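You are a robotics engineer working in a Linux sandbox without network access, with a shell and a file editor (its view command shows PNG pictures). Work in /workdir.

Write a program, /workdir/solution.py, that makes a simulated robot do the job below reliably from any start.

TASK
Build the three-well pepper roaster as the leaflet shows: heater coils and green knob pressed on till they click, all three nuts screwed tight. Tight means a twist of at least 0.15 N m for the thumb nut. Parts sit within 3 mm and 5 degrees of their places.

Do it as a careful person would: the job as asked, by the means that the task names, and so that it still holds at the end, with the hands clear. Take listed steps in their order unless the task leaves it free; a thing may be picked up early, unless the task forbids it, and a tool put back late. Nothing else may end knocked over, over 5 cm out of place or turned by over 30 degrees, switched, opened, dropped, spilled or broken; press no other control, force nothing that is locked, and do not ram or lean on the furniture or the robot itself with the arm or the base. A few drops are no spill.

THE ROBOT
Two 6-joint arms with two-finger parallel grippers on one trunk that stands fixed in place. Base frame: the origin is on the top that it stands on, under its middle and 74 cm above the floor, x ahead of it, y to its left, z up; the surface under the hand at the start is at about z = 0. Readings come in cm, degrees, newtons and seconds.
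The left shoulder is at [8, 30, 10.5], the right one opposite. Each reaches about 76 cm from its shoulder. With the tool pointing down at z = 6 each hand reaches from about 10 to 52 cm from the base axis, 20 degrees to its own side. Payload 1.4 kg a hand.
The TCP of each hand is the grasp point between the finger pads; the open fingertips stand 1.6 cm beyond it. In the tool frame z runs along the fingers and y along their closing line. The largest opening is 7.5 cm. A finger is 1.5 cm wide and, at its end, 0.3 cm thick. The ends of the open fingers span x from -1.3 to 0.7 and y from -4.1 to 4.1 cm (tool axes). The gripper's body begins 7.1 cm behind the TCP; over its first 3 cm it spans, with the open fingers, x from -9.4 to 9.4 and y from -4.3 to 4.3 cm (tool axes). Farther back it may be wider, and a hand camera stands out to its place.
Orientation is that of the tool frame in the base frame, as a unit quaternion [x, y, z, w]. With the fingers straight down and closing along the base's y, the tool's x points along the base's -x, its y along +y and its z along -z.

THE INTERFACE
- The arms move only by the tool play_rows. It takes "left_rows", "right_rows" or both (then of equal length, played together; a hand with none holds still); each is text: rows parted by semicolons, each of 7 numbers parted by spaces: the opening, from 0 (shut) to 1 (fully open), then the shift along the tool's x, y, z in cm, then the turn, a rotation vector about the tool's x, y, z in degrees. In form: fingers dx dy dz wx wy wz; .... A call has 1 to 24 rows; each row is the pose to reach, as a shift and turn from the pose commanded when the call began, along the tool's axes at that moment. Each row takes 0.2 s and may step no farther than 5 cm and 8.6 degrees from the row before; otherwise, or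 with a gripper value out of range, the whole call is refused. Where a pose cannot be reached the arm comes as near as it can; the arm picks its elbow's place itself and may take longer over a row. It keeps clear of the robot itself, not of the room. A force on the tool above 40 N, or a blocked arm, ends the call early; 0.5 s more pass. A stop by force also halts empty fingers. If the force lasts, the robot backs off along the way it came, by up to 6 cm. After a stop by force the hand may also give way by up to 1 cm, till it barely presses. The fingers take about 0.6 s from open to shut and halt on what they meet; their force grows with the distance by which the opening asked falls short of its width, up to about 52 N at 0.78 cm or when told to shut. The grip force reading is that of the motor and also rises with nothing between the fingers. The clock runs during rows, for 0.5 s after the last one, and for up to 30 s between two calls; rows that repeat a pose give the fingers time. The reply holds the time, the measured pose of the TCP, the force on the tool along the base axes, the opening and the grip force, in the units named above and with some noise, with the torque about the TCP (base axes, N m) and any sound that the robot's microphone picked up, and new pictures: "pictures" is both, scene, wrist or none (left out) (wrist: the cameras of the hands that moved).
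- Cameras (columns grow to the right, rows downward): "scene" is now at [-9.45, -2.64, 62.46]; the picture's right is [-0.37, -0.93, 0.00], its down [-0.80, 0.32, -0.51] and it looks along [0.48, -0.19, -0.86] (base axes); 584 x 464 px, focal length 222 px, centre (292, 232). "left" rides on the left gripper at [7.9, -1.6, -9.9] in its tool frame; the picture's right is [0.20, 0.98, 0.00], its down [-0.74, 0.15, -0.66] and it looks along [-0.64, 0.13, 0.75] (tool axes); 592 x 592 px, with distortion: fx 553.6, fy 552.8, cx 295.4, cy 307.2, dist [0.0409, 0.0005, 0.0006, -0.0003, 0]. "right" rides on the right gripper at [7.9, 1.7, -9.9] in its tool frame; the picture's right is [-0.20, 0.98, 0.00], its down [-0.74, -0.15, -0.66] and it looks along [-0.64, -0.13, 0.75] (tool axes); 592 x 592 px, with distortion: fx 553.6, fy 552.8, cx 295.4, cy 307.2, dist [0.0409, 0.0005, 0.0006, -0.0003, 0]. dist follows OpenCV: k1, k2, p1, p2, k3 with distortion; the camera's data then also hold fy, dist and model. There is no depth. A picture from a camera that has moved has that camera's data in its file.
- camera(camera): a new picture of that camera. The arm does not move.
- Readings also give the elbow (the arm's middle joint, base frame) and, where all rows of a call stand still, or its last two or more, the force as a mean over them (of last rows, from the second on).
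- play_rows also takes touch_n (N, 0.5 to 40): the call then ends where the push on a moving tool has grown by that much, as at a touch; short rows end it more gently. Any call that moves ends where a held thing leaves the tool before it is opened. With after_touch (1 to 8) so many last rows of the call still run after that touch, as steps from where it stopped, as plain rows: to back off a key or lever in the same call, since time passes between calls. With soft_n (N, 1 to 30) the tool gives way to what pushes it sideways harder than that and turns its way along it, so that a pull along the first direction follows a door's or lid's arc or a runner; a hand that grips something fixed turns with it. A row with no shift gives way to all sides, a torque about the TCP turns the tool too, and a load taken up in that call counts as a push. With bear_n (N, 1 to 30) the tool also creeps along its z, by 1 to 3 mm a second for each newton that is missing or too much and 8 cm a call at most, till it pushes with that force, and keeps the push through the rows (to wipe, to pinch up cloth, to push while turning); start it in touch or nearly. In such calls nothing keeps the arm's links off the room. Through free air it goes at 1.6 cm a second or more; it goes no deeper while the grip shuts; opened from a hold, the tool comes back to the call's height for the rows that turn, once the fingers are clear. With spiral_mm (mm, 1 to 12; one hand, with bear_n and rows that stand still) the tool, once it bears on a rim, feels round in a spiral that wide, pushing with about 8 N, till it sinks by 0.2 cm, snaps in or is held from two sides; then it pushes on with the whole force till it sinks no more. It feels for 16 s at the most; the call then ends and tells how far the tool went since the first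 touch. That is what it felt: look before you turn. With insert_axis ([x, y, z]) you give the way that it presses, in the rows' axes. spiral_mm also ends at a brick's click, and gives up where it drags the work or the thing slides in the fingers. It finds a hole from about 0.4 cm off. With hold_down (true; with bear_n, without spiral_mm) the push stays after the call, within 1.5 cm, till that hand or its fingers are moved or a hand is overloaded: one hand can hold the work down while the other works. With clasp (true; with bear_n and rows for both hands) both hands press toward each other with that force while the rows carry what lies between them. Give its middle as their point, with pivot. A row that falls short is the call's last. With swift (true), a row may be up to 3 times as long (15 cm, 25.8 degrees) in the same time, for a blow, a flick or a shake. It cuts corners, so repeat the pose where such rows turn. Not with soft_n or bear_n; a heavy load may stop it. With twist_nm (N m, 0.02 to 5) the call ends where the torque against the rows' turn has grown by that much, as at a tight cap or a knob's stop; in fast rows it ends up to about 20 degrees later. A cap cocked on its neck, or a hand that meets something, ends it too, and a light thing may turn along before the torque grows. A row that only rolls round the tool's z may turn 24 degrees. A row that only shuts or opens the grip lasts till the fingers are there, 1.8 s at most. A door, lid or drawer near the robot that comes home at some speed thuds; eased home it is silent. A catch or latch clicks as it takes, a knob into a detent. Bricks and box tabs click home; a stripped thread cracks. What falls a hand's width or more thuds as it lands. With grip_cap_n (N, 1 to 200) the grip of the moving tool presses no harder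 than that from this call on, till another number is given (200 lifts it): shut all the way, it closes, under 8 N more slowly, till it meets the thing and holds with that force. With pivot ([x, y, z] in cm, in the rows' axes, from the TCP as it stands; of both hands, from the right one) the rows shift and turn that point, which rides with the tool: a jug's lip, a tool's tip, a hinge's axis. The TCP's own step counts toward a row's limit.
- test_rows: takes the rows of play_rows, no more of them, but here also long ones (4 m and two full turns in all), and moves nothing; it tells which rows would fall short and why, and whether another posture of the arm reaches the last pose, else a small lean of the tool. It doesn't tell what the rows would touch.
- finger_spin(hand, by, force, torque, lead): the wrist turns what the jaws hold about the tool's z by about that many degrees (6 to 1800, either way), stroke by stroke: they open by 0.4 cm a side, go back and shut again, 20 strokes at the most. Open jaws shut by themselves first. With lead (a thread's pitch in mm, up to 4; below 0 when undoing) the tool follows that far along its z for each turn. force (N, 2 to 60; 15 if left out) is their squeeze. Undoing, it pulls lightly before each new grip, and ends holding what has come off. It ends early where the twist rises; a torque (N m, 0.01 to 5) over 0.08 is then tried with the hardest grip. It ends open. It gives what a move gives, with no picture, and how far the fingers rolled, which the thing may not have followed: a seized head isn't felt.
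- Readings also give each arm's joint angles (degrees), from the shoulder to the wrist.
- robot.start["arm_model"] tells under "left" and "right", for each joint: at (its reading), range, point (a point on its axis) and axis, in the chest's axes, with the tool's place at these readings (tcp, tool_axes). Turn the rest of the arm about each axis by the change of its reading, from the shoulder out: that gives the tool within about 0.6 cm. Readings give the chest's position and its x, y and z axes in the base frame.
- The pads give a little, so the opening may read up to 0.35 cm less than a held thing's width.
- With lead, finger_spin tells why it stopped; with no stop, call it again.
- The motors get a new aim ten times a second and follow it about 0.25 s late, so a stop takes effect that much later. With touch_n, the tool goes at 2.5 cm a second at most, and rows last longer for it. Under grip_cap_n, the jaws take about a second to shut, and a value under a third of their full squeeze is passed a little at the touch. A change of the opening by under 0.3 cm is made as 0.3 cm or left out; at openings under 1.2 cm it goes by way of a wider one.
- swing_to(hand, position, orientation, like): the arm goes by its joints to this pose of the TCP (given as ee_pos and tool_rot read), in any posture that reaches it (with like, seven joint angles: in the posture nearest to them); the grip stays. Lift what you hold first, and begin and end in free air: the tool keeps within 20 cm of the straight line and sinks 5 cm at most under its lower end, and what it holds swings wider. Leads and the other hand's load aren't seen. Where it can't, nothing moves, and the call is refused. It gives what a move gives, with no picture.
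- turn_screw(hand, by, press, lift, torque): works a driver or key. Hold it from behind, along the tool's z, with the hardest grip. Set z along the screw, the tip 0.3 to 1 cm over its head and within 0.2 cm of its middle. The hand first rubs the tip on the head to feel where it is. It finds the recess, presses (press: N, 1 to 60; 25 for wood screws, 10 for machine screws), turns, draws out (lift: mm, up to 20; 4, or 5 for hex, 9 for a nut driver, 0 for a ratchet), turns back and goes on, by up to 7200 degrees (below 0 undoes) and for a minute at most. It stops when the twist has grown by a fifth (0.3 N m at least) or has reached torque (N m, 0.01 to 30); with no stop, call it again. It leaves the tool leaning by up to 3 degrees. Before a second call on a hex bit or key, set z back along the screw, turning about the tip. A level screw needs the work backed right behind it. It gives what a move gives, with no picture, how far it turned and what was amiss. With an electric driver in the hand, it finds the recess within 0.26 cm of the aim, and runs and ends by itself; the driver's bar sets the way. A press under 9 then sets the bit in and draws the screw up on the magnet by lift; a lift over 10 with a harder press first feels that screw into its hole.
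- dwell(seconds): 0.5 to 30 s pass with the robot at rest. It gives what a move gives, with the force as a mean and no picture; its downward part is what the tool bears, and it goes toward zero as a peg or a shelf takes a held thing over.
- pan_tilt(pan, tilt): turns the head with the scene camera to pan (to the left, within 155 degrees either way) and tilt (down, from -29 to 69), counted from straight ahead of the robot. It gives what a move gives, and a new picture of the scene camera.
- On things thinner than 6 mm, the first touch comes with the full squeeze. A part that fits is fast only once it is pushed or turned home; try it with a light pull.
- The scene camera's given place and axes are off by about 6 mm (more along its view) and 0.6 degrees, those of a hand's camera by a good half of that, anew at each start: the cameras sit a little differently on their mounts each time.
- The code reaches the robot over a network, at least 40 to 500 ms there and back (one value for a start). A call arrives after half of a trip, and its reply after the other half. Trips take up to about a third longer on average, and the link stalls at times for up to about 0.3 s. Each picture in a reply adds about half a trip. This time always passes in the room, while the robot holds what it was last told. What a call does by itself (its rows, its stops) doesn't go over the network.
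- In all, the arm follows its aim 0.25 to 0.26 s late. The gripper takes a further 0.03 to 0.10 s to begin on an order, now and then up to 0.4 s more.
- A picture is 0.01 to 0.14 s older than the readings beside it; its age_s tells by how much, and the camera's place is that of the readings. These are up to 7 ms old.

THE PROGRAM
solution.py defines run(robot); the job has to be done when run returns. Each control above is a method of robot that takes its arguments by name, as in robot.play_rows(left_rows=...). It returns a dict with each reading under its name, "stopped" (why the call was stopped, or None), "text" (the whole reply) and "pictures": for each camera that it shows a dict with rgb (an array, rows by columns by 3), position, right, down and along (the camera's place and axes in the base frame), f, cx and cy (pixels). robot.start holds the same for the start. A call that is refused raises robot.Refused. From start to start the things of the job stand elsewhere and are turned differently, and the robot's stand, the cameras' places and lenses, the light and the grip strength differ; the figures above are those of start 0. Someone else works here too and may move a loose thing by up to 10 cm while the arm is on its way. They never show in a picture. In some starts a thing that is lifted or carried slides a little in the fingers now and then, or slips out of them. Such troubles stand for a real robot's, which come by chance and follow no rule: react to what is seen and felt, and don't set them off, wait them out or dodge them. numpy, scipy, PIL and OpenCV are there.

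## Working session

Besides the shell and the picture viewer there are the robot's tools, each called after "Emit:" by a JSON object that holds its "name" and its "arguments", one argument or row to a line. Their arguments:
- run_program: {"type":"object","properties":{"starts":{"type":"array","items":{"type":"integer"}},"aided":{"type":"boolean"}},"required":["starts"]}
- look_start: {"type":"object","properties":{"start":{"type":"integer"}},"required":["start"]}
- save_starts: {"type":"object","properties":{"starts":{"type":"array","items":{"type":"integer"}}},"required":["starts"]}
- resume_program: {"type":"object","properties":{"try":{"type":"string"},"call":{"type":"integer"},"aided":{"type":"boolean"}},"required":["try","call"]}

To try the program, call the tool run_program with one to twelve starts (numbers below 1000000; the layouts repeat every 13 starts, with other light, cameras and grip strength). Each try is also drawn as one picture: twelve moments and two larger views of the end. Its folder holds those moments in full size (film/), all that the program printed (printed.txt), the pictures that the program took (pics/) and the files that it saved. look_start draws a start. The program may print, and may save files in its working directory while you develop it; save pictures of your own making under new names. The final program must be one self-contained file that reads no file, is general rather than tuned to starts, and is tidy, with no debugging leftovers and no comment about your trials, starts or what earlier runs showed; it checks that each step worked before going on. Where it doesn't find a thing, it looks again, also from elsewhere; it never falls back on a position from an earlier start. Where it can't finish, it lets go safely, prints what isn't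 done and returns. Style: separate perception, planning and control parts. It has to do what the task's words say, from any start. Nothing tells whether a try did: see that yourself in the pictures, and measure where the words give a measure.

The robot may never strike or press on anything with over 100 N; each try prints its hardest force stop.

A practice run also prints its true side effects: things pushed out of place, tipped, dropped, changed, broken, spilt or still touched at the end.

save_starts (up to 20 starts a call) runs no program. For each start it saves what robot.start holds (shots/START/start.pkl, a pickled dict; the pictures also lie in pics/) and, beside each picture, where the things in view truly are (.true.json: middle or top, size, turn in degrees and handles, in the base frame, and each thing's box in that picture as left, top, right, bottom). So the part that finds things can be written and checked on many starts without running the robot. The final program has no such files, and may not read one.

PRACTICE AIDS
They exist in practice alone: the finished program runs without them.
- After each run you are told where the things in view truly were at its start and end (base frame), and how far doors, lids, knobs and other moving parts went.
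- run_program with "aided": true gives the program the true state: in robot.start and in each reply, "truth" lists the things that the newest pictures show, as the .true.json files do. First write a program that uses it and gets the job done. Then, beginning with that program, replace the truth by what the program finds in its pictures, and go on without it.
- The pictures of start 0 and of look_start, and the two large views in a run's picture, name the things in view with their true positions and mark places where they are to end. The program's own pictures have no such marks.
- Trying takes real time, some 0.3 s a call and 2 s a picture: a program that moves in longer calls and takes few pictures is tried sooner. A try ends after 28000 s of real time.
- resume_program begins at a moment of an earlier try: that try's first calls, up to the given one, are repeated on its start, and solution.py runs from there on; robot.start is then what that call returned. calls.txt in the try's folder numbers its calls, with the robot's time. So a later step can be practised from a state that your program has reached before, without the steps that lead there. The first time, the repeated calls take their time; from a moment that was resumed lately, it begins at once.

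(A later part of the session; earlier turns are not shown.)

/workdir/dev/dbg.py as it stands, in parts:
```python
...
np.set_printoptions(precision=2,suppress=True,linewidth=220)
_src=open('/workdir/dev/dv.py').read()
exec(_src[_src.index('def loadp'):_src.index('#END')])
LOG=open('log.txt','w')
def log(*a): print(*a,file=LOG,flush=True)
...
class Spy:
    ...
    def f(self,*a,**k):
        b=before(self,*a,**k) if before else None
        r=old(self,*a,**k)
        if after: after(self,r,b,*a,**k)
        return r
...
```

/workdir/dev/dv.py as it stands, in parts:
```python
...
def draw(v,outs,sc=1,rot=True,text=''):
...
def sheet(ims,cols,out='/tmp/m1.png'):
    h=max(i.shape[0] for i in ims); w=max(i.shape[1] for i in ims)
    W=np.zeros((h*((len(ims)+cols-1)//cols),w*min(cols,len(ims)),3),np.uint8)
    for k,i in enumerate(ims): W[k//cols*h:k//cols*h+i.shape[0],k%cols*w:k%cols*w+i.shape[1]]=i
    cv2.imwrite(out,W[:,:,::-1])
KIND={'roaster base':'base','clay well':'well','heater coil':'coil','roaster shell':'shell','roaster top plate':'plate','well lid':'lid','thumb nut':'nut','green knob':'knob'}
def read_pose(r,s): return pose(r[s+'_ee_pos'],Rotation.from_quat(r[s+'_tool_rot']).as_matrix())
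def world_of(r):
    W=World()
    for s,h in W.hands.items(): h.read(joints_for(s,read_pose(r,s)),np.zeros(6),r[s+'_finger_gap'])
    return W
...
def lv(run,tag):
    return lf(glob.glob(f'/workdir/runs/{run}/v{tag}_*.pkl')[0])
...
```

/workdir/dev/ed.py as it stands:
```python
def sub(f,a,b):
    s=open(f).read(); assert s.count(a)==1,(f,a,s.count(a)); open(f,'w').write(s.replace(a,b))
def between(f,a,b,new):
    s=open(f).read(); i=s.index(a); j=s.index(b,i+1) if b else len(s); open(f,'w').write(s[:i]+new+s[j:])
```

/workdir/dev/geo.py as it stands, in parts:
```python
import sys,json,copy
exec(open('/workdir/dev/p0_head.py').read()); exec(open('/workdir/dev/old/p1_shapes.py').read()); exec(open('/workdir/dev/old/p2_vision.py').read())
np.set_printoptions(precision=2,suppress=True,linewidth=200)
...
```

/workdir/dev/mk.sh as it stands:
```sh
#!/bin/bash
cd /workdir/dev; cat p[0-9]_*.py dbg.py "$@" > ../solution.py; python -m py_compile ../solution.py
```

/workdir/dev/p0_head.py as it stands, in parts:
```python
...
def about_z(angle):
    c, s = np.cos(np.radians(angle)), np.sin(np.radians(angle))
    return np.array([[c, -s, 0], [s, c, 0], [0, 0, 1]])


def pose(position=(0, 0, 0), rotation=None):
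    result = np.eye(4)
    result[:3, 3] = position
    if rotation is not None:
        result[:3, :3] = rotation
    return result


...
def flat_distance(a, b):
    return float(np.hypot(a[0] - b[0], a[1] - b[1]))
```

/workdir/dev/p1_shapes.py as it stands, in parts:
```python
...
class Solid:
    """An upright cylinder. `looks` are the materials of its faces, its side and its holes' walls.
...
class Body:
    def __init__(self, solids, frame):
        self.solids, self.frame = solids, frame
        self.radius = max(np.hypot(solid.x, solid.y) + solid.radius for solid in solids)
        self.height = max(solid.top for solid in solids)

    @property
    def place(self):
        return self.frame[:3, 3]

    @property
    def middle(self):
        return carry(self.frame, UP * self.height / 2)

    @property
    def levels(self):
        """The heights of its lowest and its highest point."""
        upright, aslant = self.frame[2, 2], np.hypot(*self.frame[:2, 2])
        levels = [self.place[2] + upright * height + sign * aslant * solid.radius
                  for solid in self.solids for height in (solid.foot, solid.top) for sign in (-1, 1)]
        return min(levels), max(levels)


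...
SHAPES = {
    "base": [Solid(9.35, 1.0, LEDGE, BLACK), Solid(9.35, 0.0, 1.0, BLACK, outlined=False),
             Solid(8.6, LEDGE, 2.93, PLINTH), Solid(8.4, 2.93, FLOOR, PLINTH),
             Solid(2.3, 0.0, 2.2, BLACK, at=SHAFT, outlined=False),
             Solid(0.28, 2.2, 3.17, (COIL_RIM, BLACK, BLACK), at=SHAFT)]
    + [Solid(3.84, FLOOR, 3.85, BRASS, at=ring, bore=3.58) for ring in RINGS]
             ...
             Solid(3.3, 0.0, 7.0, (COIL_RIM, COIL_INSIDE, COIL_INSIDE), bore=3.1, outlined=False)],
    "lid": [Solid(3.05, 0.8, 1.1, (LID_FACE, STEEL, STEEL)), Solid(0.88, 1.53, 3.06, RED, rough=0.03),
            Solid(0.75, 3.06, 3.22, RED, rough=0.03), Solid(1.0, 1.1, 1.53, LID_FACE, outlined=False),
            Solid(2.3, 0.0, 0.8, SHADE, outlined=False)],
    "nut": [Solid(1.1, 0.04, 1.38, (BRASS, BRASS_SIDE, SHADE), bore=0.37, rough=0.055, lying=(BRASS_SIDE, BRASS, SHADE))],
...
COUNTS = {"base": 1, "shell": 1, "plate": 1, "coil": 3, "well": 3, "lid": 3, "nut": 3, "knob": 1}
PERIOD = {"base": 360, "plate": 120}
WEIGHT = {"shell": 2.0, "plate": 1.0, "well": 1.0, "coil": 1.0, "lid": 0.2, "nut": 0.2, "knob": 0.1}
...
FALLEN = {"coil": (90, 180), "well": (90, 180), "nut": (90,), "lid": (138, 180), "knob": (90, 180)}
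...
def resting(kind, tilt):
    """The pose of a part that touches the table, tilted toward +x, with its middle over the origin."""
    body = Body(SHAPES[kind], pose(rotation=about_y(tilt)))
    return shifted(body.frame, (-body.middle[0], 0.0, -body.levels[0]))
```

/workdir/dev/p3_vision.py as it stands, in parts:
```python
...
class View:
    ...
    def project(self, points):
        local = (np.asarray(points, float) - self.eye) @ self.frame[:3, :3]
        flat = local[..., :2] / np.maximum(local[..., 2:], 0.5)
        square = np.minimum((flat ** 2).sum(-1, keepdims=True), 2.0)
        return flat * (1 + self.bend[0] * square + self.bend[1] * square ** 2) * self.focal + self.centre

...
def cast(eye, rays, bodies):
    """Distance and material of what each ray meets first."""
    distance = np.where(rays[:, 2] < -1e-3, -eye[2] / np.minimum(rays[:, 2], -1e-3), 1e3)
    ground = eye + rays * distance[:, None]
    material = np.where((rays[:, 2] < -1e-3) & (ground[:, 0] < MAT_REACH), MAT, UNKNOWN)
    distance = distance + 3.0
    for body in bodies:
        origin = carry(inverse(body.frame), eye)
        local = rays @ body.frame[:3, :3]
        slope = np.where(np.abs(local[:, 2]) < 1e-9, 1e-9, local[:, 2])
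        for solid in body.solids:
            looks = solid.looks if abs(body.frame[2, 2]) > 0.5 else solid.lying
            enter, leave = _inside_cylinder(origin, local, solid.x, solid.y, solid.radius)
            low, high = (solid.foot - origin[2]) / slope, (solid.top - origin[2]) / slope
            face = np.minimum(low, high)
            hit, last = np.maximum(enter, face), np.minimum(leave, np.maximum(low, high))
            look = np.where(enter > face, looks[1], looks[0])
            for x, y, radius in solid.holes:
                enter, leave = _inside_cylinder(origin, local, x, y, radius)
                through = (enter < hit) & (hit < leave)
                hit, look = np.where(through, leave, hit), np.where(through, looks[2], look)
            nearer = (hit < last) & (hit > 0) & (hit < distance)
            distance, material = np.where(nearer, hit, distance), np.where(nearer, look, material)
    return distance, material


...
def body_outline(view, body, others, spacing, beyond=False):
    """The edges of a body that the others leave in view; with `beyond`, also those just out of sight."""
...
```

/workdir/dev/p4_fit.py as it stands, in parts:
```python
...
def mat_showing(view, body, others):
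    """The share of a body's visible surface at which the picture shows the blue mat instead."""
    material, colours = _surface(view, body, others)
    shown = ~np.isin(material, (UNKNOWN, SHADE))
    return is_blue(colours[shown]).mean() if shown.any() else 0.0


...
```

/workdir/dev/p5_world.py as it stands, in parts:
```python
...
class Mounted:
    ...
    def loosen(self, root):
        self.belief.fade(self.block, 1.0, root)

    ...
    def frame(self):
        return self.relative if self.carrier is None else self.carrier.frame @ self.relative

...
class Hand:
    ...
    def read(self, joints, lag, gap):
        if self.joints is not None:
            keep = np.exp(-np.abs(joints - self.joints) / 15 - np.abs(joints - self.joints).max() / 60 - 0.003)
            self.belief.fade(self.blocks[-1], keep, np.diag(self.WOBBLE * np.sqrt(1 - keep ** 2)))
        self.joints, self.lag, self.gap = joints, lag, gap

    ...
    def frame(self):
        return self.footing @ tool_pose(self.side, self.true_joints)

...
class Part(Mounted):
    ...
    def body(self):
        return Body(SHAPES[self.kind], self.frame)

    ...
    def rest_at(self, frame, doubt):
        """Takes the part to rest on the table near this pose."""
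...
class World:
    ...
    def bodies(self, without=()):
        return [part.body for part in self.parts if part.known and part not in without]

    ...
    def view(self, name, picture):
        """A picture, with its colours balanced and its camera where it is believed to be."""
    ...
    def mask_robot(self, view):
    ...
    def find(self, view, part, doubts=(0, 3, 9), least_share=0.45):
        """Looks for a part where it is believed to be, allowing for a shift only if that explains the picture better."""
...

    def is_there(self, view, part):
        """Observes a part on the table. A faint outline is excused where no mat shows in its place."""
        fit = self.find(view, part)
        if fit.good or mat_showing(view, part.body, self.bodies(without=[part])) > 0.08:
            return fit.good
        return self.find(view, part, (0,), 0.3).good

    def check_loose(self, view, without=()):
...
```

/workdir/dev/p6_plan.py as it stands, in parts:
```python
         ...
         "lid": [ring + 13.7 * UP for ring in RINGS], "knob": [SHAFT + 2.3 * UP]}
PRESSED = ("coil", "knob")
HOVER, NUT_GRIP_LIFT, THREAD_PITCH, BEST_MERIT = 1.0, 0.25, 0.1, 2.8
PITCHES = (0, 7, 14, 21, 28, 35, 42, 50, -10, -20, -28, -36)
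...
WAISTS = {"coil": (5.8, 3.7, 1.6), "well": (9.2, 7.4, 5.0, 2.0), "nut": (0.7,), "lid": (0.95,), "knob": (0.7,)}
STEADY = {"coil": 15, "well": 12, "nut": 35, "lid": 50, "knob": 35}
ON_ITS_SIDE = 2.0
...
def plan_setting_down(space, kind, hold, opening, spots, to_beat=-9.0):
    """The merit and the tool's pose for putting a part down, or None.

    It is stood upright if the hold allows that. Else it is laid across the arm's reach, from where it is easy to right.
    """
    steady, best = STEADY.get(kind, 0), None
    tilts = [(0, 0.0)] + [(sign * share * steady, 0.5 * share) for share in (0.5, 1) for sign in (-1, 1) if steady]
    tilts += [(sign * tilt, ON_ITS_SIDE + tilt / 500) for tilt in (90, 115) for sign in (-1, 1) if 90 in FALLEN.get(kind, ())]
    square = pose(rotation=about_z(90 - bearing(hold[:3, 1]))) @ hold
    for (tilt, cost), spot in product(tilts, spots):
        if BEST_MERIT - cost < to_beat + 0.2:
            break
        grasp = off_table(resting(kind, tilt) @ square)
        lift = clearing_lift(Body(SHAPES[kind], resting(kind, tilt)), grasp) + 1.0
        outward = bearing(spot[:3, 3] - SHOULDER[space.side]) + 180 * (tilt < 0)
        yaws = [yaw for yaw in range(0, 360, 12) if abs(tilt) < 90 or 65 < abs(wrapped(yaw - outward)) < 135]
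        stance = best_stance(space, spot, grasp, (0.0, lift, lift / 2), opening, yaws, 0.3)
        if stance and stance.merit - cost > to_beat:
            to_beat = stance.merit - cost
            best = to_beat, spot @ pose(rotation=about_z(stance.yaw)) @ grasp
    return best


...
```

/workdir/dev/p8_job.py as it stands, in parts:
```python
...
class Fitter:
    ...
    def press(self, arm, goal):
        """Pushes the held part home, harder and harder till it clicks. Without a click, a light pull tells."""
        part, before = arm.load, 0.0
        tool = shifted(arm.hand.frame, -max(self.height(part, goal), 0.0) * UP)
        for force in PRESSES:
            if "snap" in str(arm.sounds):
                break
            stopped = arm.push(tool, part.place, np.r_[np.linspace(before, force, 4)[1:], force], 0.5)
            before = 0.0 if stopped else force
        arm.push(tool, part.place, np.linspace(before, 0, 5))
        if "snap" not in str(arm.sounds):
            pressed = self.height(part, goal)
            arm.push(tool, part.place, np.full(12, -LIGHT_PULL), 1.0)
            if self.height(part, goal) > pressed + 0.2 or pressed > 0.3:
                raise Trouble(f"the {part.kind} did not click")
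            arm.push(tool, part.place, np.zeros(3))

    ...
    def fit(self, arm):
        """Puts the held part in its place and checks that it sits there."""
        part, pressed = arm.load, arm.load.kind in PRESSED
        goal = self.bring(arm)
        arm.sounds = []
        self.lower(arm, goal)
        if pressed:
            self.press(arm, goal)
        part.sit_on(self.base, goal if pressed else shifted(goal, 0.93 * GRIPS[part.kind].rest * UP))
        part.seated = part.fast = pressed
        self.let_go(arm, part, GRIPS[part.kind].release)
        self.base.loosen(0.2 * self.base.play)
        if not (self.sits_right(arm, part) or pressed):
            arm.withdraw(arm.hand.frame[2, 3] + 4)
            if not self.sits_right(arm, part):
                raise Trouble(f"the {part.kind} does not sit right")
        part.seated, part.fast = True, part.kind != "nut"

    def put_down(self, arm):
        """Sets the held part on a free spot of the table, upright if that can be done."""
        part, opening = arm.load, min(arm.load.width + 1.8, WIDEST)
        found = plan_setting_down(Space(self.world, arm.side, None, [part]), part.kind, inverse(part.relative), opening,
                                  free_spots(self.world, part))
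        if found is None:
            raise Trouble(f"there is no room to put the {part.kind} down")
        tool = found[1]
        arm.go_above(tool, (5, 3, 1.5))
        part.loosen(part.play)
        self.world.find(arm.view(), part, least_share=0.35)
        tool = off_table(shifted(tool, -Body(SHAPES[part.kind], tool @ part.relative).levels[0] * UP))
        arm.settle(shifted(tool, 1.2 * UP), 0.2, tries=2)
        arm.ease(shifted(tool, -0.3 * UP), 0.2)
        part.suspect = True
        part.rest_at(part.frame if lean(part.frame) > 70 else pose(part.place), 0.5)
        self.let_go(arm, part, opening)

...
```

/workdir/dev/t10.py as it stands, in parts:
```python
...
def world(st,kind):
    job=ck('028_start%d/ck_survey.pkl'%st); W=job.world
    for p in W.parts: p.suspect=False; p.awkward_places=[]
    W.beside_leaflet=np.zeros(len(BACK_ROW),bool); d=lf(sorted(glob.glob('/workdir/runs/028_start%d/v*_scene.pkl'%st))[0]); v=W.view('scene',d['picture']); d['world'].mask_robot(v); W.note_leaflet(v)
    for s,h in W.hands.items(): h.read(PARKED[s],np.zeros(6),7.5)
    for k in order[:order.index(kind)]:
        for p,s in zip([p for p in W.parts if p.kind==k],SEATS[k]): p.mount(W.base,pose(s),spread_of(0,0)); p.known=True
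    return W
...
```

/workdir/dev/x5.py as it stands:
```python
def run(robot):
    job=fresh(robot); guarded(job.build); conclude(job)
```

```bash
cd /workdir/dev; cat p7_control.py; cat t10.py
```

```text
# ======================================================================================
# Control: moving the soft arms exactly, and pushing with a known force
# ======================================================================================
MOST_ROWS, ROW_SHIFT, ROW_TURN = 24, 4.9, 8.5
SHAKE, CALMING = FRICTION * (1, 1, -1, 1, 1, 1), np.linspace(1.5, 0.6, 8)
SLUGGISH = np.array([0.0, 0.0, 0.0, 0.4, 0.4, 0.4])
REST_NOISE, AIM_DOUBT, ASTRAY = 0.1, 0.5, (4.0, 10.0)
FULL_GRIP = 200


class Arm:
    """Drives one arm in joint space.

    `aim` is the posture that is believed to be commanded: the one to which the arm goes when shaken free of friction.
    """

    def __init__(self, rig, side):
        self.rig, self.side, self.hand = rig, side, rig.world.hands[side]
        self.aim, self.doubt, self.opening, self.load = None, AIM_DOUBT, WIDEST, None
        self.force, self.twist, self.sounds, self.halt = np.zeros(3), 0.0, [], None

    def read(self, reply):
        rotation = Rotation.from_quat(reply[self.side + "_tool_rot"]).as_matrix()
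        joints = joints_for(self.side, pose(reply[self.side + "_ee_pos"], rotation))
        if joints is None:
            joints = np.delete(reply[self.side + "_joint angles"], 2)
        if self.aim is None:
            self.aim, self.doubt = joints, AIM_DOUBT
        else:
            self.doubt = min(np.hypot(self.doubt, 0.004 * np.abs(joints - self.hand.joints).max() + 0.02), AIM_DOUBT)
        self.hand.read(joints, joints - self.aim, reply[self.side + "_finger_gap"])
        self.force, self.twist = np.array(reply[self.side + "_contact_force"]), reply[self.side + "_moment"][2]

    def space(self, floor=0.0):
        return Space(self.rig.world, self.side, self.load, floor=floor)

    def aim_for(self, joints, force=0.0, point=ORIGIN):
        """The command that brings the true joints here while the tool bears down at a point with a force."""
        aim = joints - self.hand.errors(joints) + bearing_down(self.side, joints, force, point)
        if self.load is not None:
            carried = self.hand.footing @ tool_pose(self.side, joints) @ self.load.relative
            aim -= bearing_down(self.side, joints, WEIGHT[self.load.kind], carried[:3, 3])
        return aim

    def _next_rows(self, aims):
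        """Takes one call's postures off a list, with more between those far apart. Gives their rows, and the last."""
        start, before, rows = inverse(tool_pose(self.side, self.aim)), self.aim, [np.zeros(6)]
        while aims and len(rows) <= MOST_ROWS and np.linalg.norm(rows[-1][3:]) < 120:
            row = motion_twist(start @ tool_pose(self.side, aims[0]), ORIGIN)
            if (np.linalg.norm((row - rows[-1]).reshape(2, 3), axis=1) > (ROW_SHIFT, ROW_TURN)).any():
                aims.insert(0, (before + aims[0]) / 2)
            else:
                before = aims.pop(0)
                rows.append(row)
        return ";".join(" ".join(f"{value:.4f}" for value in (self.opening / WIDEST, *row)) for row in rows[1:]), before

    def play(self, aims, opening=None, may_stop=False, **options):
        """Plays these commanded postures, one a row. Gives the last reply."""
        lead_in = np.linspace(self.aim, aims[0], 2 + int(np.abs(aims[0] - self.aim).max() / 2.5))[1:-1]
        aims = list(np.clip(np.vstack([lead_in, aims]), JOINT_LOW + 0.3, JOINT_HIGH - 0.3))
        self.opening, way = self.opening if opening is None else opening, np.vstack([self.aim, aims])
        while True:
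            rows, last = self._next_rows(aims)
            reply = self.rig.robot.play_rows(**{self.side + "_rows": rows}, **options)
            self.halt, short = reply["stopped"], "out of reach" in reply["text"]
            self.aim = None if self.halt or short else last
            self.sounds += [reply["heard"]] if reply.get("heard") else []
            self.rig.read(reply)
            if short and not self.halt and self._astray(last):
                if not may_stop:
                    self._retrace(way)
                self.halt = "held back by its own limits"
            if self.halt and not may_stop:
                raise Trouble(f"the {self.side} arm was {self.halt}")
            if self.halt or not aims:
                return reply

    def _retrace(self, way):
        """Goes back a little along a way on which it got stuck."""
        distances = np.abs(way - self.hand.joints).max(1)
        back = list(takewhile(lambda index: distances[index] < 25, range(np.argmin(distances) - 1, -1, -1)))
        if back:
            self.play(way[back], may_stop=True)

    def grip(self, opening, force=FULL_GRIP):
        self.play([self.aim] * 2, opening, grip_cap_n=force)

    def view(self):
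        """A picture from the hand's camera, with the arm at rest."""
        return self.rig.view(self.side, self.play([self.aim], pictures="wrist"))

    def travel(self, goal, opening=None, floor=0.0):
        """Goes to a posture by a clear way."""
        space = self.space(floor)
        if opening is not None and opening < self.hand.gap - 0.3 and space.gap(space.here, opening) > 1.0:
            self.grip(opening)
        self.follow(space, *space.route(goal, max(opening or 0.0, self.hand.gap)), opening)

    def follow(self, space, path, gaps, opening=None):
        """Goes along a path, the slower the closer it comes to things."""
        lengths = np.array([space.stride(start, end) for start, end in zip(path, path[1:])]) + 1e-3
        speeds = np.clip(0.5 + 0.85 * ndimage.minimum_filter1d(gaps, 3), 0.6, 3.8)
        way = np.r_[0, np.cumsum(lengths)]
        speeds = np.minimum(speeds, np.sqrt(1.0 + 1.6 * np.minimum(way, way[-1] - way)))
        times = np.r_[0, np.cumsum(2 * lengths / (speeds[1:] + speeds[:-1]))]
        moments = np.linspace(0, times[-1], 2 + int(times[-1]))[1:]
        self._lead(np.array([np.interp(moments, times, column) for column in np.transpose(path)]).T, opening, 0.0)
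        self._revise_aim()
        if self._astray(path[-1] - self.hand.errors(path[-1])):
            raise Trouble(f"the {self.side} arm did not get to its goal")

    def _astray(self, joints):
        """Whether the tool is far from where these readings would have it."""
        miss = motion_twist(inverse(tool_pose(self.side, joints)) @ tool_pose(self.side, self.hand.joints), ORIGIN)
        return (np.linalg.norm(miss.reshape(2, 3), axis=1) > ASTRAY).any()

    def _revise_aim(self):
        """In free air the joints rest within their friction of the command, so a belief beyond that is wrong."""
        resting = self.aim_for(self.hand.true_joints)
        beyond = np.abs(self.aim - resting) > 1.25 * FRICTION + 0.25
        self.aim = np.where(beyond, resting + np.clip(self.aim - resting, -FRICTION, FRICTION), self.aim)
        self.doubt = AIM_DOUBT if beyond.any() else self.doubt

    def withdraw(self, height):
        """Goes up till the TCP is this high, leaning only where the arm is too short for that."""
        space = self.space()
        path = space.escape(height, self.hand.gap)
        if len(path) > 2:
            self.follow(space, path, 0.25 * np.arange(len(path)))

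    def park(self, swing=None):
        goal = PARKED[self.side] if swing is None else np.r_[swing, PARKED[self.side][1:]]
        if np.abs(self.hand.true_joints - goal).max() > 8:
            self.travel(goal)

    def go_above(self, tool, lifts, opening=None):
        """Travels to the first of these heights above a pose that the arm can reach."""
        space = self.space()
        postures = [space.solve(shifted(tool, lift * UP), 0.5) for lift in lifts]
        postures = [joints for joints in postures if joints is not None]
        if not postures:
            raise Trouble(f"the {self.side} arm is too short")
        self.travel(postures[0], opening)

    def _postures(self, tools):
        path = [joints_for(self.side, inverse(self.hand.footing) @ tool) for tool in tools]
        if any(joints is None or joint_room(joints - self.hand.errors(joints)) < -1 for joints in path):
            raise Trouble(f"the {self.side} arm is too short")
        return path

    def _line(self, tool, speed):
        """True joint angles along the straight way to a pose, `speed` cm apart."""
        start = self.hand.frame
        twist = motion_twist(tool @ inverse(start), start[:3, 3])
        count = 1 + int(max(np.linalg.norm(twist[:3]), 0.2 * np.linalg.norm(twist[3:])) / speed)
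        return self._postures([twist_motion(share * twist, start[:3, 3]) @ start
                               for share in np.linspace(0, 1, count + 1)[1:]])

    def _lead(self, path, opening, haste, force=0.0, point=ORIGIN, **options):
        """Plays a path with each joint led by its friction, and the sluggish wrist by its speed."""
        steps, ways = np.diff([self.hand.true_joints, *path], axis=0), [np.zeros(6)]
        for step in steps:
            ways.append(np.clip(ways[-1] + step / 0.5, -1, 1))
        leads = 0.85 * FRICTION * ways[1:] + haste * SLUGGISH * np.vstack([steps[1:], np.zeros(6)])
        self.play([self.aim_for(joints, force, point) + lead for joints, lead in zip(path, leads)], opening, **options)

    def sweep(self, tools, opening, force, point, **options):
        """Goes through these poses, one a row, and bears down at a point."""
        self._lead(self._postures(tools), opening, 1.0, force, point, **options)

    def rise(self, height):
        """Goes straight up, and makes up for it once where the hand falls short."""
        tool = shifted(self.hand.frame, height * UP)
        for _ in range(2):
            self._lead(self._line(tool, 0.6), None, 0.0)
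            self._revise_aim()
            if self.hand.frame[2, 3] > tool[2, 3] - 0.45:
                break

    def _shake(self, aim):
        """The joints' shares of a shake. Close to the robot's own body, it goes along that and not toward it."""
        def room(shake):
            return min(guard_gap(self.side, aim + size * shake) for size in (-CALMING[0], CALMING[0]))
        if room(SHAKE) > 0.6:
            return SHAKE
        return max((SHAKE * (1, 1, 1, *signs) * (first, 1, 1, 1, 1, 1) for first, *signs in product((1, -1), repeat=4)), key=room)

    def ease(self, tool, speed, calming=CALMING):
        """Goes straight to a pose under a fine shake that frees the joints of friction, and then dies away."""
        line = self._line(tool, speed)
        aims = [self.aim_for(joints) for joints in line]
        sizes = np.r_[np.full((len(aims) + 1) // 2, 1.1), calming]
        shake = np.repeat(sizes * (-1) ** np.arange(len(sizes))[::-1], 2)
        middles = np.vstack([aims, np.tile(aims[-1], (len(shake) - len(aims), 1))])
        self.play(np.vstack([middles + shake[:, None] * self._shake(aims[-1]), aims[-1]]))
        return line[-1]

    def miss(self, tool):
        """How far the fingertips, or the foot of the load, are from where this pose has them."""
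        spot = TIP * UP if self.load is None else self.load.relative[:3, 3]
        return np.linalg.norm((carry(self.hand.frame, spot) - carry(tool, spot)) * (1, 1, 0.5))

    def settle(self, tool, within, tries=4):
        """Brings the tool to a nearby pose in free air. How it misses tells what is truly commanded."""
        for _ in range(tries):
            goal = self.ease(tool, 0.6)
            gain = self.doubt ** 2 / (self.doubt ** 2 + REST_NOISE ** 2)
            self.aim = self.aim + max(gain, 0.4) * np.clip(self.hand.true_joints - goal, -2.5, 2.5)
            self.doubt *= np.sqrt(1 - gain)
            if self.miss(tool) < within:
                return
        if self.miss(tool) > 1.0:
            raise Trouble(f"the {self.side} hand is held up")

    def push(self, tool, point, forces, shake=0.0):
        """Bears down at a point with these forces, one a row. Tells whether a limit ended that."""
        joints = self._postures([tool])[0]
        aims = np.array([self.aim_for(joints, force, point) for force in forces])
        aims[:-1] += shake * np.outer((-1) ** (np.arange(len(aims) - 1) // 2), self._shake(aims[0]))
        self.play(aims, may_stop=True)
        return self.halt is not None


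class Rig:
    """The robot with its two arms, and the world that its readings and pictures keep up to date."""

    def __init__(self, robot):
        self.robot, self.world = robot, World()
        self.arms = {side: Arm(self, side) for side in SHOULDER}
        self.read(robot.start)

    def read(self, reply):
        for arm in self.arms.values():
            arm.read(reply)

    def view(self, name, reply=None):
        """The picture of a camera in a reply, or a new one, with the robot masked out."""
        reply = self.robot.camera(camera=name) if reply is None else reply
        view = self.world.view(name, reply["pictures"][name])
        if name in self.world.uncalibrated and self.arms[name].load is None and self.world.observe_fingers(view):
            self.world.uncalibrated.remove(name)
        self.world.mask_robot(view)
        return view

    def use(self, side):
        """Gives an arm, with the other one out of its way."""
        self.arms[OTHER[side]].park()
        return self.arms[side]


from t4 import *
order=['coil','well','shell','plate','nut','lid','knob']
def world(st,kind):
    job=ck('028_start%d/ck_survey.pkl'%st); W=job.world
    for p in W.parts: p.suspect=False; p.awkward_places=[]
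    W.beside_leaflet=np.zeros(len(BACK_ROW),bool); d=lf(sorted(glob.glob('/workdir/runs/028_start%d/v*_scene.pkl'%st))[0]); v=W.view('scene',d['picture']); d['world'].mask_robot(v); W.note_leaflet(v)
    for s,h in W.hands.items(): h.read(PARKED[s],np.zeros(6),7.5)
    for k in order[:order.index(kind)]:
        for p,s in zip([p for p in W.parts if p.kind==k],SEATS[k]): p.mount(W.base,pose(s),spread_of(0,0)); p.known=True
    return W
def drop(W,kind,tilt,rng):
    ps=[p for p in W.parts if p.kind==kind and p.known]; rng.shuffle(ps); p=ps[0]; p.suspect=True; home=p.place
    for q,s in list(zip(ps[1:],SEATS[kind]))[:rng.integers(3)]: q.mount(W.base,pose(s),spread_of(0,0))
    def ok():
        B=body_beads(Body([Solid(p.body.radius,z,z+.01,0) for z in np.arange(0,p.body.height+.01,p.body.height/12)],p.frame))
        return min(body_gap(B,b) for b in W.bodies([p])+FEET)>0.05 and not ((B[:,0]>W.bounds[0]+2.5)&(np.interp(B[:,1],BACK_ROW,W.beside_leaflet*1.)<.5)).any()
    while True:
        yaw=rng.uniform(0,360); xy=home+direction(yaw)*p.body.height*0.7+np.r_[rng.normal(0,2,2),0]; p.rest_at(pose(xy,about_z(yaw))@resting(kind,tilt),.1)
        if ok(): break
    d=direction(yaw+rng.choice([-90,90]))*.2
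    for _ in range(int(rng.uniform(0,50)*(tilt==90))):
        xy=xy+d; p.rest_at(pose(xy,about_z(yaw))@resting(kind,tilt),.1)
        if not ok(): p.rest_at(pose(xy-d,about_z(yaw))@resting(kind,tilt),.1); break
    return p
def shift(W,p,pl):
    p.awkward_places.append(p.body.middle)
    m,tool=plan_setting_down(Space(W,pl.side,None,[p],alone=True),p.kind,pl.hold,pl.opening,free_spots(W,p)); F=tool@inverse(pl.hold)
    p.rest_at(F if lean(F)>60 else pose(F[:3,3]),.1); return '%s%d>%.0f'%(pl.side[0],pl.pitch,lean(F))
if __name__=='__main__':
  kind,tilt,n=sys.argv[1],int(sys.argv[2]),int(sys.argv[3]); rng=np.random.default_rng(1)
  for k in range(n):
    st=[0,1,2,4,6,7,8,9,10,11,12][k%11]; W=world(st,kind); p=drop(W,kind,tilt,rng); t0=time.time()
    near=lambda: sorted([(body_gap(body_beads(p.body),q.body),q.kind,q) for q in W.parts if q.known and q is not p and q.carrier is None],key=lambda x:x[0])
    o='%d %s %.0f %s %.1f:'%(st,p.body.middle[:2].round(),bearing(p.frame[:3,2]),near()[0][1],near()[0][0]); first=True; moved=[]
    for _ in range(5):
        if not p.fallen: break
        pl=plan_righting(W,p)
        if pl: o+=' '+shift(W,p,pl); continue
        qs=[q for g,_,q in near() if g<4 and q is not W.base and q not in moved][:1]; pl=qs and plan_shifting(W,qs[0])
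        if not pl: o+=' STUCK'; break
        o+=' ['+qs[0].kind+']'; shift(W,qs[0],pl); moved+=qs
    print(o,'FALLEN'*p.fallen,'%.0fs'%(time.time()-t0),end=' | ',flush=True)
```

```bash
cd /workdir/runs; grep -n -B16 -A8 "pop" 028_start1/log.txt | grep -v "_left \|_right \|_scene " | cut -c1-260 | head -50
```

```text
101-    [43] push 0 [-2.9  3.5  1.5] [-0.11  0.13  0.04] ['snap']
104-  [46] fitted [ 0.01 -0.02  0.03] lean 0.3 TRUE [28.2, -11.0] [3.2, 10.6] tilt 0
105-CHECKPOINT coil46 call 46 t 143.4
117:  [48 t=156] heard: pop
118-  [49 t=156] recover coil []
119-the left arm did not get to its goal
120-CHECKPOINT trouble49 call 49 t 156.5
```

```bash
cd /workdir/dev; cat > /tmp/e.py <<'E'
import sys; sys.path.insert(0,'/workdir/dev')
from ed import *
sub('p1_shapes.py','''Solid(2.3, 0.0, 0.8, SHADE, outlined=False)],''','''Solid(2.35, 0.05, 0.8, (LID_FACE, SHADE, SHADE), outlined=False, lying=(LID_FACE,) * 3)],''')
sub('p1_shapes.py','''Solid(3.05, 0.8, 1.1, (LID_FACE, STEEL, STEEL)),''','''Solid(3.05, 0.8, 1.1, (LID_FACE, STEEL, STEEL), lying=(LID_FACE,) * 3),
           ''')
sub('p3_vision.py','abs(body.frame[2, 2]) > 0.5 else','abs(body.frame[2, 2]) > 0.85 else')
sub('p5_world.py','''        """Observes a part on the table. A faint outline is excused where no mat shows in its place."""
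        fit = self.find(view, part)
        if fit.good or mat_showing(view, part.body, self.bodies(without=[part])) > 0.08:
            return fit.good
        return self.find(view, part, (0,), 0.3).good
''','''        """Observes a part on the table. A faint outline is excused where no mat shows in its place."""
        fit = self.find(view, part)
        if fit.good or mat_showing(view, part.body, self.bodies(without=[part])) > 0.08:
            return fit.good
        return self.find(view, part, (0,), 0.3).share > 0.18
''')
sub('p5_world.py','''    def is_there(self''','''    def note_pop(self):
        """Something that had clicked home has come off: the one that is nearest to a hand."""
        fitted = [part for part in self.parts if part.kind in PRESSED and (part.fast or isinstance(part.carrier, Hand))]
        if fitted:
            part = min(fitted, key=lambda part: min(np.linalg.norm(hand.frame[:3, 3] - part.body.middle)
                                                    for hand in self.hands.values()))
            part.seated = part.fast = False
            part.loosen(3 * part.play)

    def is_there(self''')
sub('p6_plan.py','''PRESSED = ("coil", "knob")
''','')
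sub('p1_shapes.py','''PERIOD = {''','''PRESSED = ("coil", "knob")
PERIOD = {''')
sub('p7_control.py','''        for arm in self.arms.values():
            arm.read(reply)
''','''        for arm in self.arms.values():
            arm.read(reply)
        if "pop" in str(reply.get("heard")):
            self.world.note_pop()
''')
sub('p7_control.py','''    def space(self, floor''','''    @property
    def clicked(self):
        """Whether what it has heard ends with a part snapping home, and not popping off."""
        return str(self.sounds).rfind("snap") > str(self.sounds).rfind("pop")

    def space(self, floor''')
sub('p8_job.py','''            if "snap" in str(arm.sounds):''','''            if arm.clicked:''')
sub('p8_job.py','''        if "snap" not in str(arm.sounds):''','''        if not arm.clicked:''')
sub('p8_job.py','''        part.seated, part.fast = True, part.kind != "nut"
''','''        if not pressed:
            part.seated, part.fast = True, part.kind != "nut"
''')
sub('p6_plan.py','"lid": 50,','"lid": 70,')
sub('p6_plan.py','''    tilts += [(sign * tilt, ON_ITS_SIDE + tilt / 500) for tilt in (90, 115) for sign in (-1, 1) if 90 in FALLEN.get(kind, ())]
''','''    tilts += [(sign * (tilt + more), ON_ITS_SIDE + (tilt + more) / 500)
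              for tilt in FALLEN.get(kind, ())[:1] for more in (0, 25) for sign in (-1, 1)]
''')
E
python /tmp/e.py; grep -n '"lid": \[' -A4 p1_shapes.py; python t18.py '030*' lid | cut -c5-; python t10.py lid 138 14
```

```text
74:    "lid": [Solid(3.05, 0.8, 1.1, (LID_FACE, STEEL, STEEL), lying=(LID_FACE,) * 3),
75-            Solid(0.88, 1.53, 3.06, RED, rough=0.03),
76-            Solid(0.75, 3.06, 3.22, RED, rough=0.03), Solid(1.0, 1.1, 1.53, LID_FACE, outlined=False),
77-            Solid(2.35, 0.05, 0.8, (LID_FACE, SHADE, SHADE), outlined=False, lying=(LID_FACE,) * 3)],
78-    "nut": [Solid(1.1, 0.04, 1.38, (BRASS, BRASS_SIDE, SHADE), bore=0.37, rough=0.055, lying=(BRASS_SIDE, BRASS, SHADE))],
start0 121 lid was True 0 144 now True 0 161 share 0.76 TRUE ('0', 33.0) None
start1 60 lid was True 138 2 now False 138 70 share 0.17 TRUE ('137', -69.0) None
start1 62 lid was True 138 1 now False 138 2 share 0.46 TRUE ('137', -69.0) None
start4 64 lid was False 180 179 now False 180 179 share 0.24 TRUE ('0', -19.0) None
start4 72 lid was True 138 -18 now True 138 -92 share 0.60 TRUE ('0', 24.0) None
start4 74 lid was True 138 -21 now True 138 -22 share 0.61 TRUE ('0', 24.0) None
start6 133 lid was False 138 -175 now False 138 -175 share 0.25 TRUE ('137', -61.0) None
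start6 143 lid was False 138 -175 now False 138 -175 share 0.32 TRUE ('137', -61.0) None
start6 153 lid was False 138 -175 now False 138 -175 share 0.33 TRUE ('137', -61.0) None
start6 171 lid was False 138 -176 now False 138 -176 share 0.25 TRUE ('137', -61.0) None
start6 181 lid was False 138 -175 now False 138 -175 share 0.30 TRUE ('137', -61.0) None
start6 193 lid was False 138 -175 now False 138 -175 share 0.31 TRUE ('137', -61.0) None
start6 212 lid was False 138 -175 now False 138 -175 share 0.24 TRUE ('137', -61.0) None
start6 222 lid was False 138 -175 now False 138 -175 share 0.32 TRUE ('137', -61.0) None
start6 234 lid was True 138 -175 now False 138 -175 share 0.33 TRUE ('137', -61.0) None
start6 236 lid was True 138 -175 now False 138 -175 share 0.31 TRUE ('137', -61.0) None
start8 36 lid was False 138 37 now False 138 37 share 0.36 TRUE ('137', -113.0) None
start8 66 lid was True 138 36 now True 138 36 share 0.56 TRUE ('137', -113.0) None
start8 68 lid was True 138 37 now True 138 36 share 0.56 TRUE ('137', -113.0) None
start8 93 lid was True 0 -148 now True 0 -156 share 0.72 TRUE ('0', 55.0) None
0 [18. 15.] -18 base 4.0: l-28>70 r28>70 r-28>70 l-35>70 r-28>70 FALLEN 20s | 1 [17.  2.] 10 lid 3.2: l-28>70 r-28>70 l-28>70 l0>138 l-21>70 FALLEN 16s | 2 [11.  2.] 163 base 4.0: r-14>138 r-28>70 l-28>70 l0>138 l-28>70 FALLEN 16s | 4 [23. 38.] 101 base 4.0: l-28>70 r-28>70 l28>70 l0>138 l-28>70 FALLEN 17s | 6 [27.  1.] 100 base 4.0: l35>70 l-28>70 r-28>70 r0>138 r-28>70 FALLEN 18s | 7 [16. -9.] -139 base 4.0: r35>70 r-28>70 l35>70 l-28>70 l0>138 FALLEN 23s | 8 [14. 20.] -129 base 4.0: STUCK FALLEN 0s | 9 [20. 11.] -89 base 4.0: r35>70 r-28>70 l35>70 l0>138 l-28>70 FALLEN 23s | 10 [ 9. -9.] -71 base 4.0: r35>70 r-28>70 l-28>70 l7>138 l-28>70 FALLEN 18s | 11 [17. 24.]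 170 base 4.0: l-21>138 l-21>70 l0>138 l-28>70 r-28>70 FALLEN 14s | 12 [17.  1.] 101 base 4.0: l35>70 l-28>70 l7>138 l-28>70 r-28>70 FALLEN 20s | 0 [14. 15.] -38 base 4.0: r-28>70 l35>70 l-28>70 r35>70 r28>70 FALLEN 24s | 1 [16. -3.] -62 knob 3.3: l14>138 r35>70 r-28>70 l-28>70 l0>138 FALLEN 20s | 2 [16.  1.] -61 base 4.0: r35>70 l14>138 l-28>70 r-28>70 l-28>70 FALLEN 24s | 
```

```bash
cd /workdir/dev; sed -i 's/"lid": 70,/"lid": 65,/' p6_plan.py; sed -i 's/lean(part.frame) > 70 else/lean(part.frame) > 77 else/' p8_job.py; sed -i 's/F if lean(F)>60 else/F if lean(F)>77 else/' t10.py; cat > /tmp/k2.py <<'E'
import sys; sys.path.insert(0,'/workdir/dev')
from dv import *
import dv
sys.modules['solmod']=sys.modules['dv']
V=[('030_start1','062',(31.66,31.2),1),('030_start4','074',(20.04,-50.37),-21),('030_start6','133',(48.9,38.3),-175),('030_start6','143',(48.4,38.3),-175),('030_start8','036',(28.86,-45.6),37),('030_start8','066',(28.9,-45.8),36)]
def lid(band,plug,out,top=1.1,face=LID_FACE):
    return [Solid(3.05, 0.8, top, (face, band, band)), Solid(0.88, 1.53, 3.06, RED, rough=0.03), Solid(0.75, 3.06, 3.22, RED, rough=0.03), Solid(1.0, 1.1, 1.53, face, outlined=False), Solid(2.35, 0.05, 0.8, plug, outlined=out,rough=0.05)]
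variants={'old':lid(STEEL,SHADE,False),'steel':lid(STEEL,STEEL,False,face=STEEL),'face':lid(LID_FACE,LID_FACE,False),'faceout':lid(LID_FACE,LID_FACE,True),'thin':lid(LID_FACE,LID_FACE,True,1.0)}
ims=[]
for name,sol in variants.items():
  for hue in (0,1):
    SHAPES['lid']=sol; r=[]
    dv.GREEN=sol[0].looks[0] if hue else 15
    for run,tag,xy,ax in V:
        d=lv(run,tag); W=d['world']; v=W.view(d['name'],d['picture']); W.mask_robot(v)
        p=min([p for p in W.parts if p.kind=='lid' and p.known],key=lambda p:flat_distance(p.body.middle,xy)); p.suspect=True
        p.rest_at(pose((*xy,0),about_z(ax))@resting('lid',138),0.6); f=W.find(v,p,(0,),0.0); r.append(f.share)
        if name=='faceout' and hue:
            im=draw(v,[body_outline(v,p.body,W.bodies([p]),3)],1,rot=False); c=v.project(p.body.middle); im=cv2.resize(cv2.getRectSubPix(im,(200,200),tuple(map(float,c))),(440,440),interpolation=cv2.INTER_CUBIC); ims.append(np.ascontiguousarray(im[::-1,::-1]))
    print(name,hue,np.array(r))
sheet(ims,3)
E
python /tmp/k2.py
```

```text
old 0 [0.53 0.68 0.34 0.5  0.45 0.67]
old 1 [0.76 0.79 0.33 0.46 0.59 0.76]
steel 0 [0.97 0.93 0.3  0.55 0.88 0.74]
steel 1 [0.97 0.96 0.43 0.59 0.81 0.72]
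face 0 [0.46 0.61 0.24 0.32 0.36 0.56]
face 1 [0.76 0.75 0.33 0.49 0.6  0.7 ]
faceout 0 [0.46 0.61 0.32 0.23 0.36 0.57]
faceout 1 [0.76 0.75 0.45 0.38 0.61 0.71]
thin 0 [0.46 0.55 0.32 0.26 0.35 0.59]
thin 1 [0.76 0.71 0.46 0.42 0.6  0.74]
```

View /tmp/m1.png

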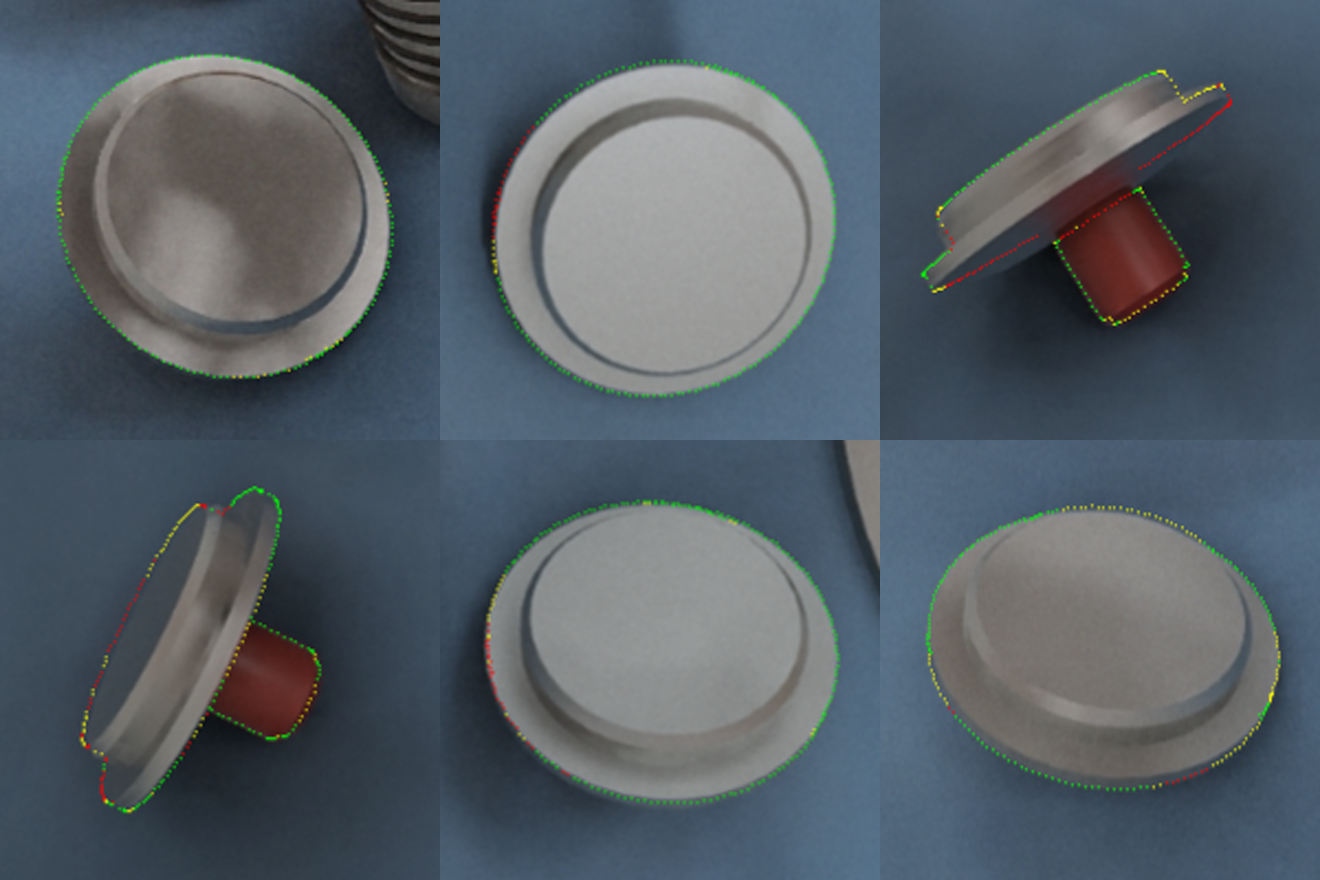

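```bash
cd /workdir/dev; cat > /tmp/e.py <<'E'
import sys; sys.path.insert(0,'/workdir/dev')
from ed import *
between('p1_shapes.py','    "lid": [','    "nut": [','''    "lid": [Solid(3.05, 0.8, 1.1, (LID_FACE, STEEL, STEEL), lying=(STEEL,) * 3), Solid(0.88, 1.53, 3.06, RED, rough=0.03),
            Solid(0.75, 3.06, 3.22, RED, rough=0.03), Solid(1.0, 1.1, 1.53, LID_FACE, outlined=False),
            Solid(2.3, 0.0, 0.8, (LID_FACE, SHADE, SHADE), outlined=False, lying=(LID_FACE, STEEL, STEEL))],
''')
E
python /tmp/e.py; (python t18.py '030*' lid | cut -c5- > /tmp/a.txt & python t10.py lid 138 11; wait); echo; cat /tmp/a.txt; ./mk.sh x5.py
```

```text
0 [18. 15.] -18 base 4.0: r-35>65  6s | 1 [17.  2.] 10 lid 3.2: l-28>65  6s | 2 [11.  2.] 163 base 4.0: r-14>138 r35>65  9s | 4 [23. 38.] 101 base 4.0: l-28>65  6s | 6 [27.  1.] 100 base 4.0: l35>65  1s | 7 [16. -9.] -139 base 4.0: r35>65  5s | 8 [14. 20.] -129 base 4.0: STUCK FALLEN 0s | 9 [20. 11.] -89 base 4.0: r35>65  4s | 10 [ 9. -9.] -71 base 4.0: r35>65  1s | 11 [17. 24.] 170 base 4.0: l-21>138 l0>138 l-28>65  9s | 12 [17.  1.] 101 base 4.0: l35>65  4s | 
start0 121 lid was True 0 144 now True 0 144 share 0.76 TRUE ('0', 33.0) None
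start1 60 lid was True 138 2 now True 138 4 share 0.97 TRUE ('137', -69.0) None
start1 62 lid was True 138 1 now True 138 4 share 0.97 TRUE ('137', -69.0) None
start4 64 lid was False 180 179 now False 180 179 share 0.23 TRUE ('0', -19.0) None
start4 72 lid was True 138 -18 now True 138 -23 share 0.96 TRUE ('0', 24.0) None
start4 74 lid was True 138 -21 now True 138 -96 share 0.96 TRUE ('0', 24.0) None
start6 133 lid was False 138 -175 now False 138 -175 share 0.34 TRUE ('137', -61.0) None
start6 143 lid was False 138 -175 now True 138 -175 share 0.55 TRUE ('137', -61.0) None
start6 153 lid was False 138 -175 now True 138 -175 share 0.55 TRUE ('137', -61.0) None
start6 171 lid was False 138 -176 now False 138 -176 share 0.34 TRUE ('137', -61.0) None
start6 181 lid was False 138 -175 now True 138 -175 share 0.55 TRUE ('137', -61.0) None
start6 193 lid was False 138 -175 now True 138 -175 share 0.55 TRUE ('137', -61.0) None
start6 212 lid was False 138 -175 now False 138 -175 share 0.30 TRUE ('137', -61.0) None
start6 222 lid was False 138 -175 now True 138 -175 share 0.53 TRUE ('137', -61.0) None
start6 234 lid was True 138 -175 now True 138 -175 share 0.57 TRUE ('137', -61.0) None
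start6 236 lid was True 138 -175 now True 138 -175 share 0.56 TRUE ('137', -61.0) None
start8 36 lid was False 138 37 now True 138 34 share 0.75 TRUE ('137', -113.0) None
start8 66 lid was True 138 36 now True 138 36 share 0.75 TRUE ('137', -113.0) None
start8 68 lid was True 138 37 now True 138 40 share 0.71 TRUE ('137', -113.0) None
start8 93 lid was True 0 -148 now True 0 -148 share 0.72 TRUE ('0', 55.0) None
```

```bash
cd /workdir/dev; python - <<'E'
s=open('dbg.py').read()
s=s.replace("""_src=open('/workdir/dev/dv.py').read()
exec(_src[_src.index('def loadp'):_src.index('#END')])
""","""KIND={'roaster base':'base','clay well':'well','heater coil':'coil','roaster shell':'shell','roaster top plate':'plate','well lid':'lid','thumb nut':'nut','green knob':'knob'}
def truth_frame(t):
    T=pose([*t['centre'][:2],t['foot_top_z'][0]],about_z(t['yaw']+90))
    return T@pose([2.1,0,0]) if t['name']=='roaster base' else T
""")
open('dbg.py','w').write(s)
E
./mk.sh x5.py; df -h /workdir | tail -1; du -sh /workdir/runs; python -c "
import ast,sys
sys.path.insert(0,'/workdir')
import os; os.chdir('/tmp')
import solution; print('ok')"; python -m pyflakes ../solution.py 2>&1 | head
```

```text
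/dev/vda        252G  5.9G   76G   8% /
4.2G	/workdir/runs
ok
python3.13: No module named pyflakes
```

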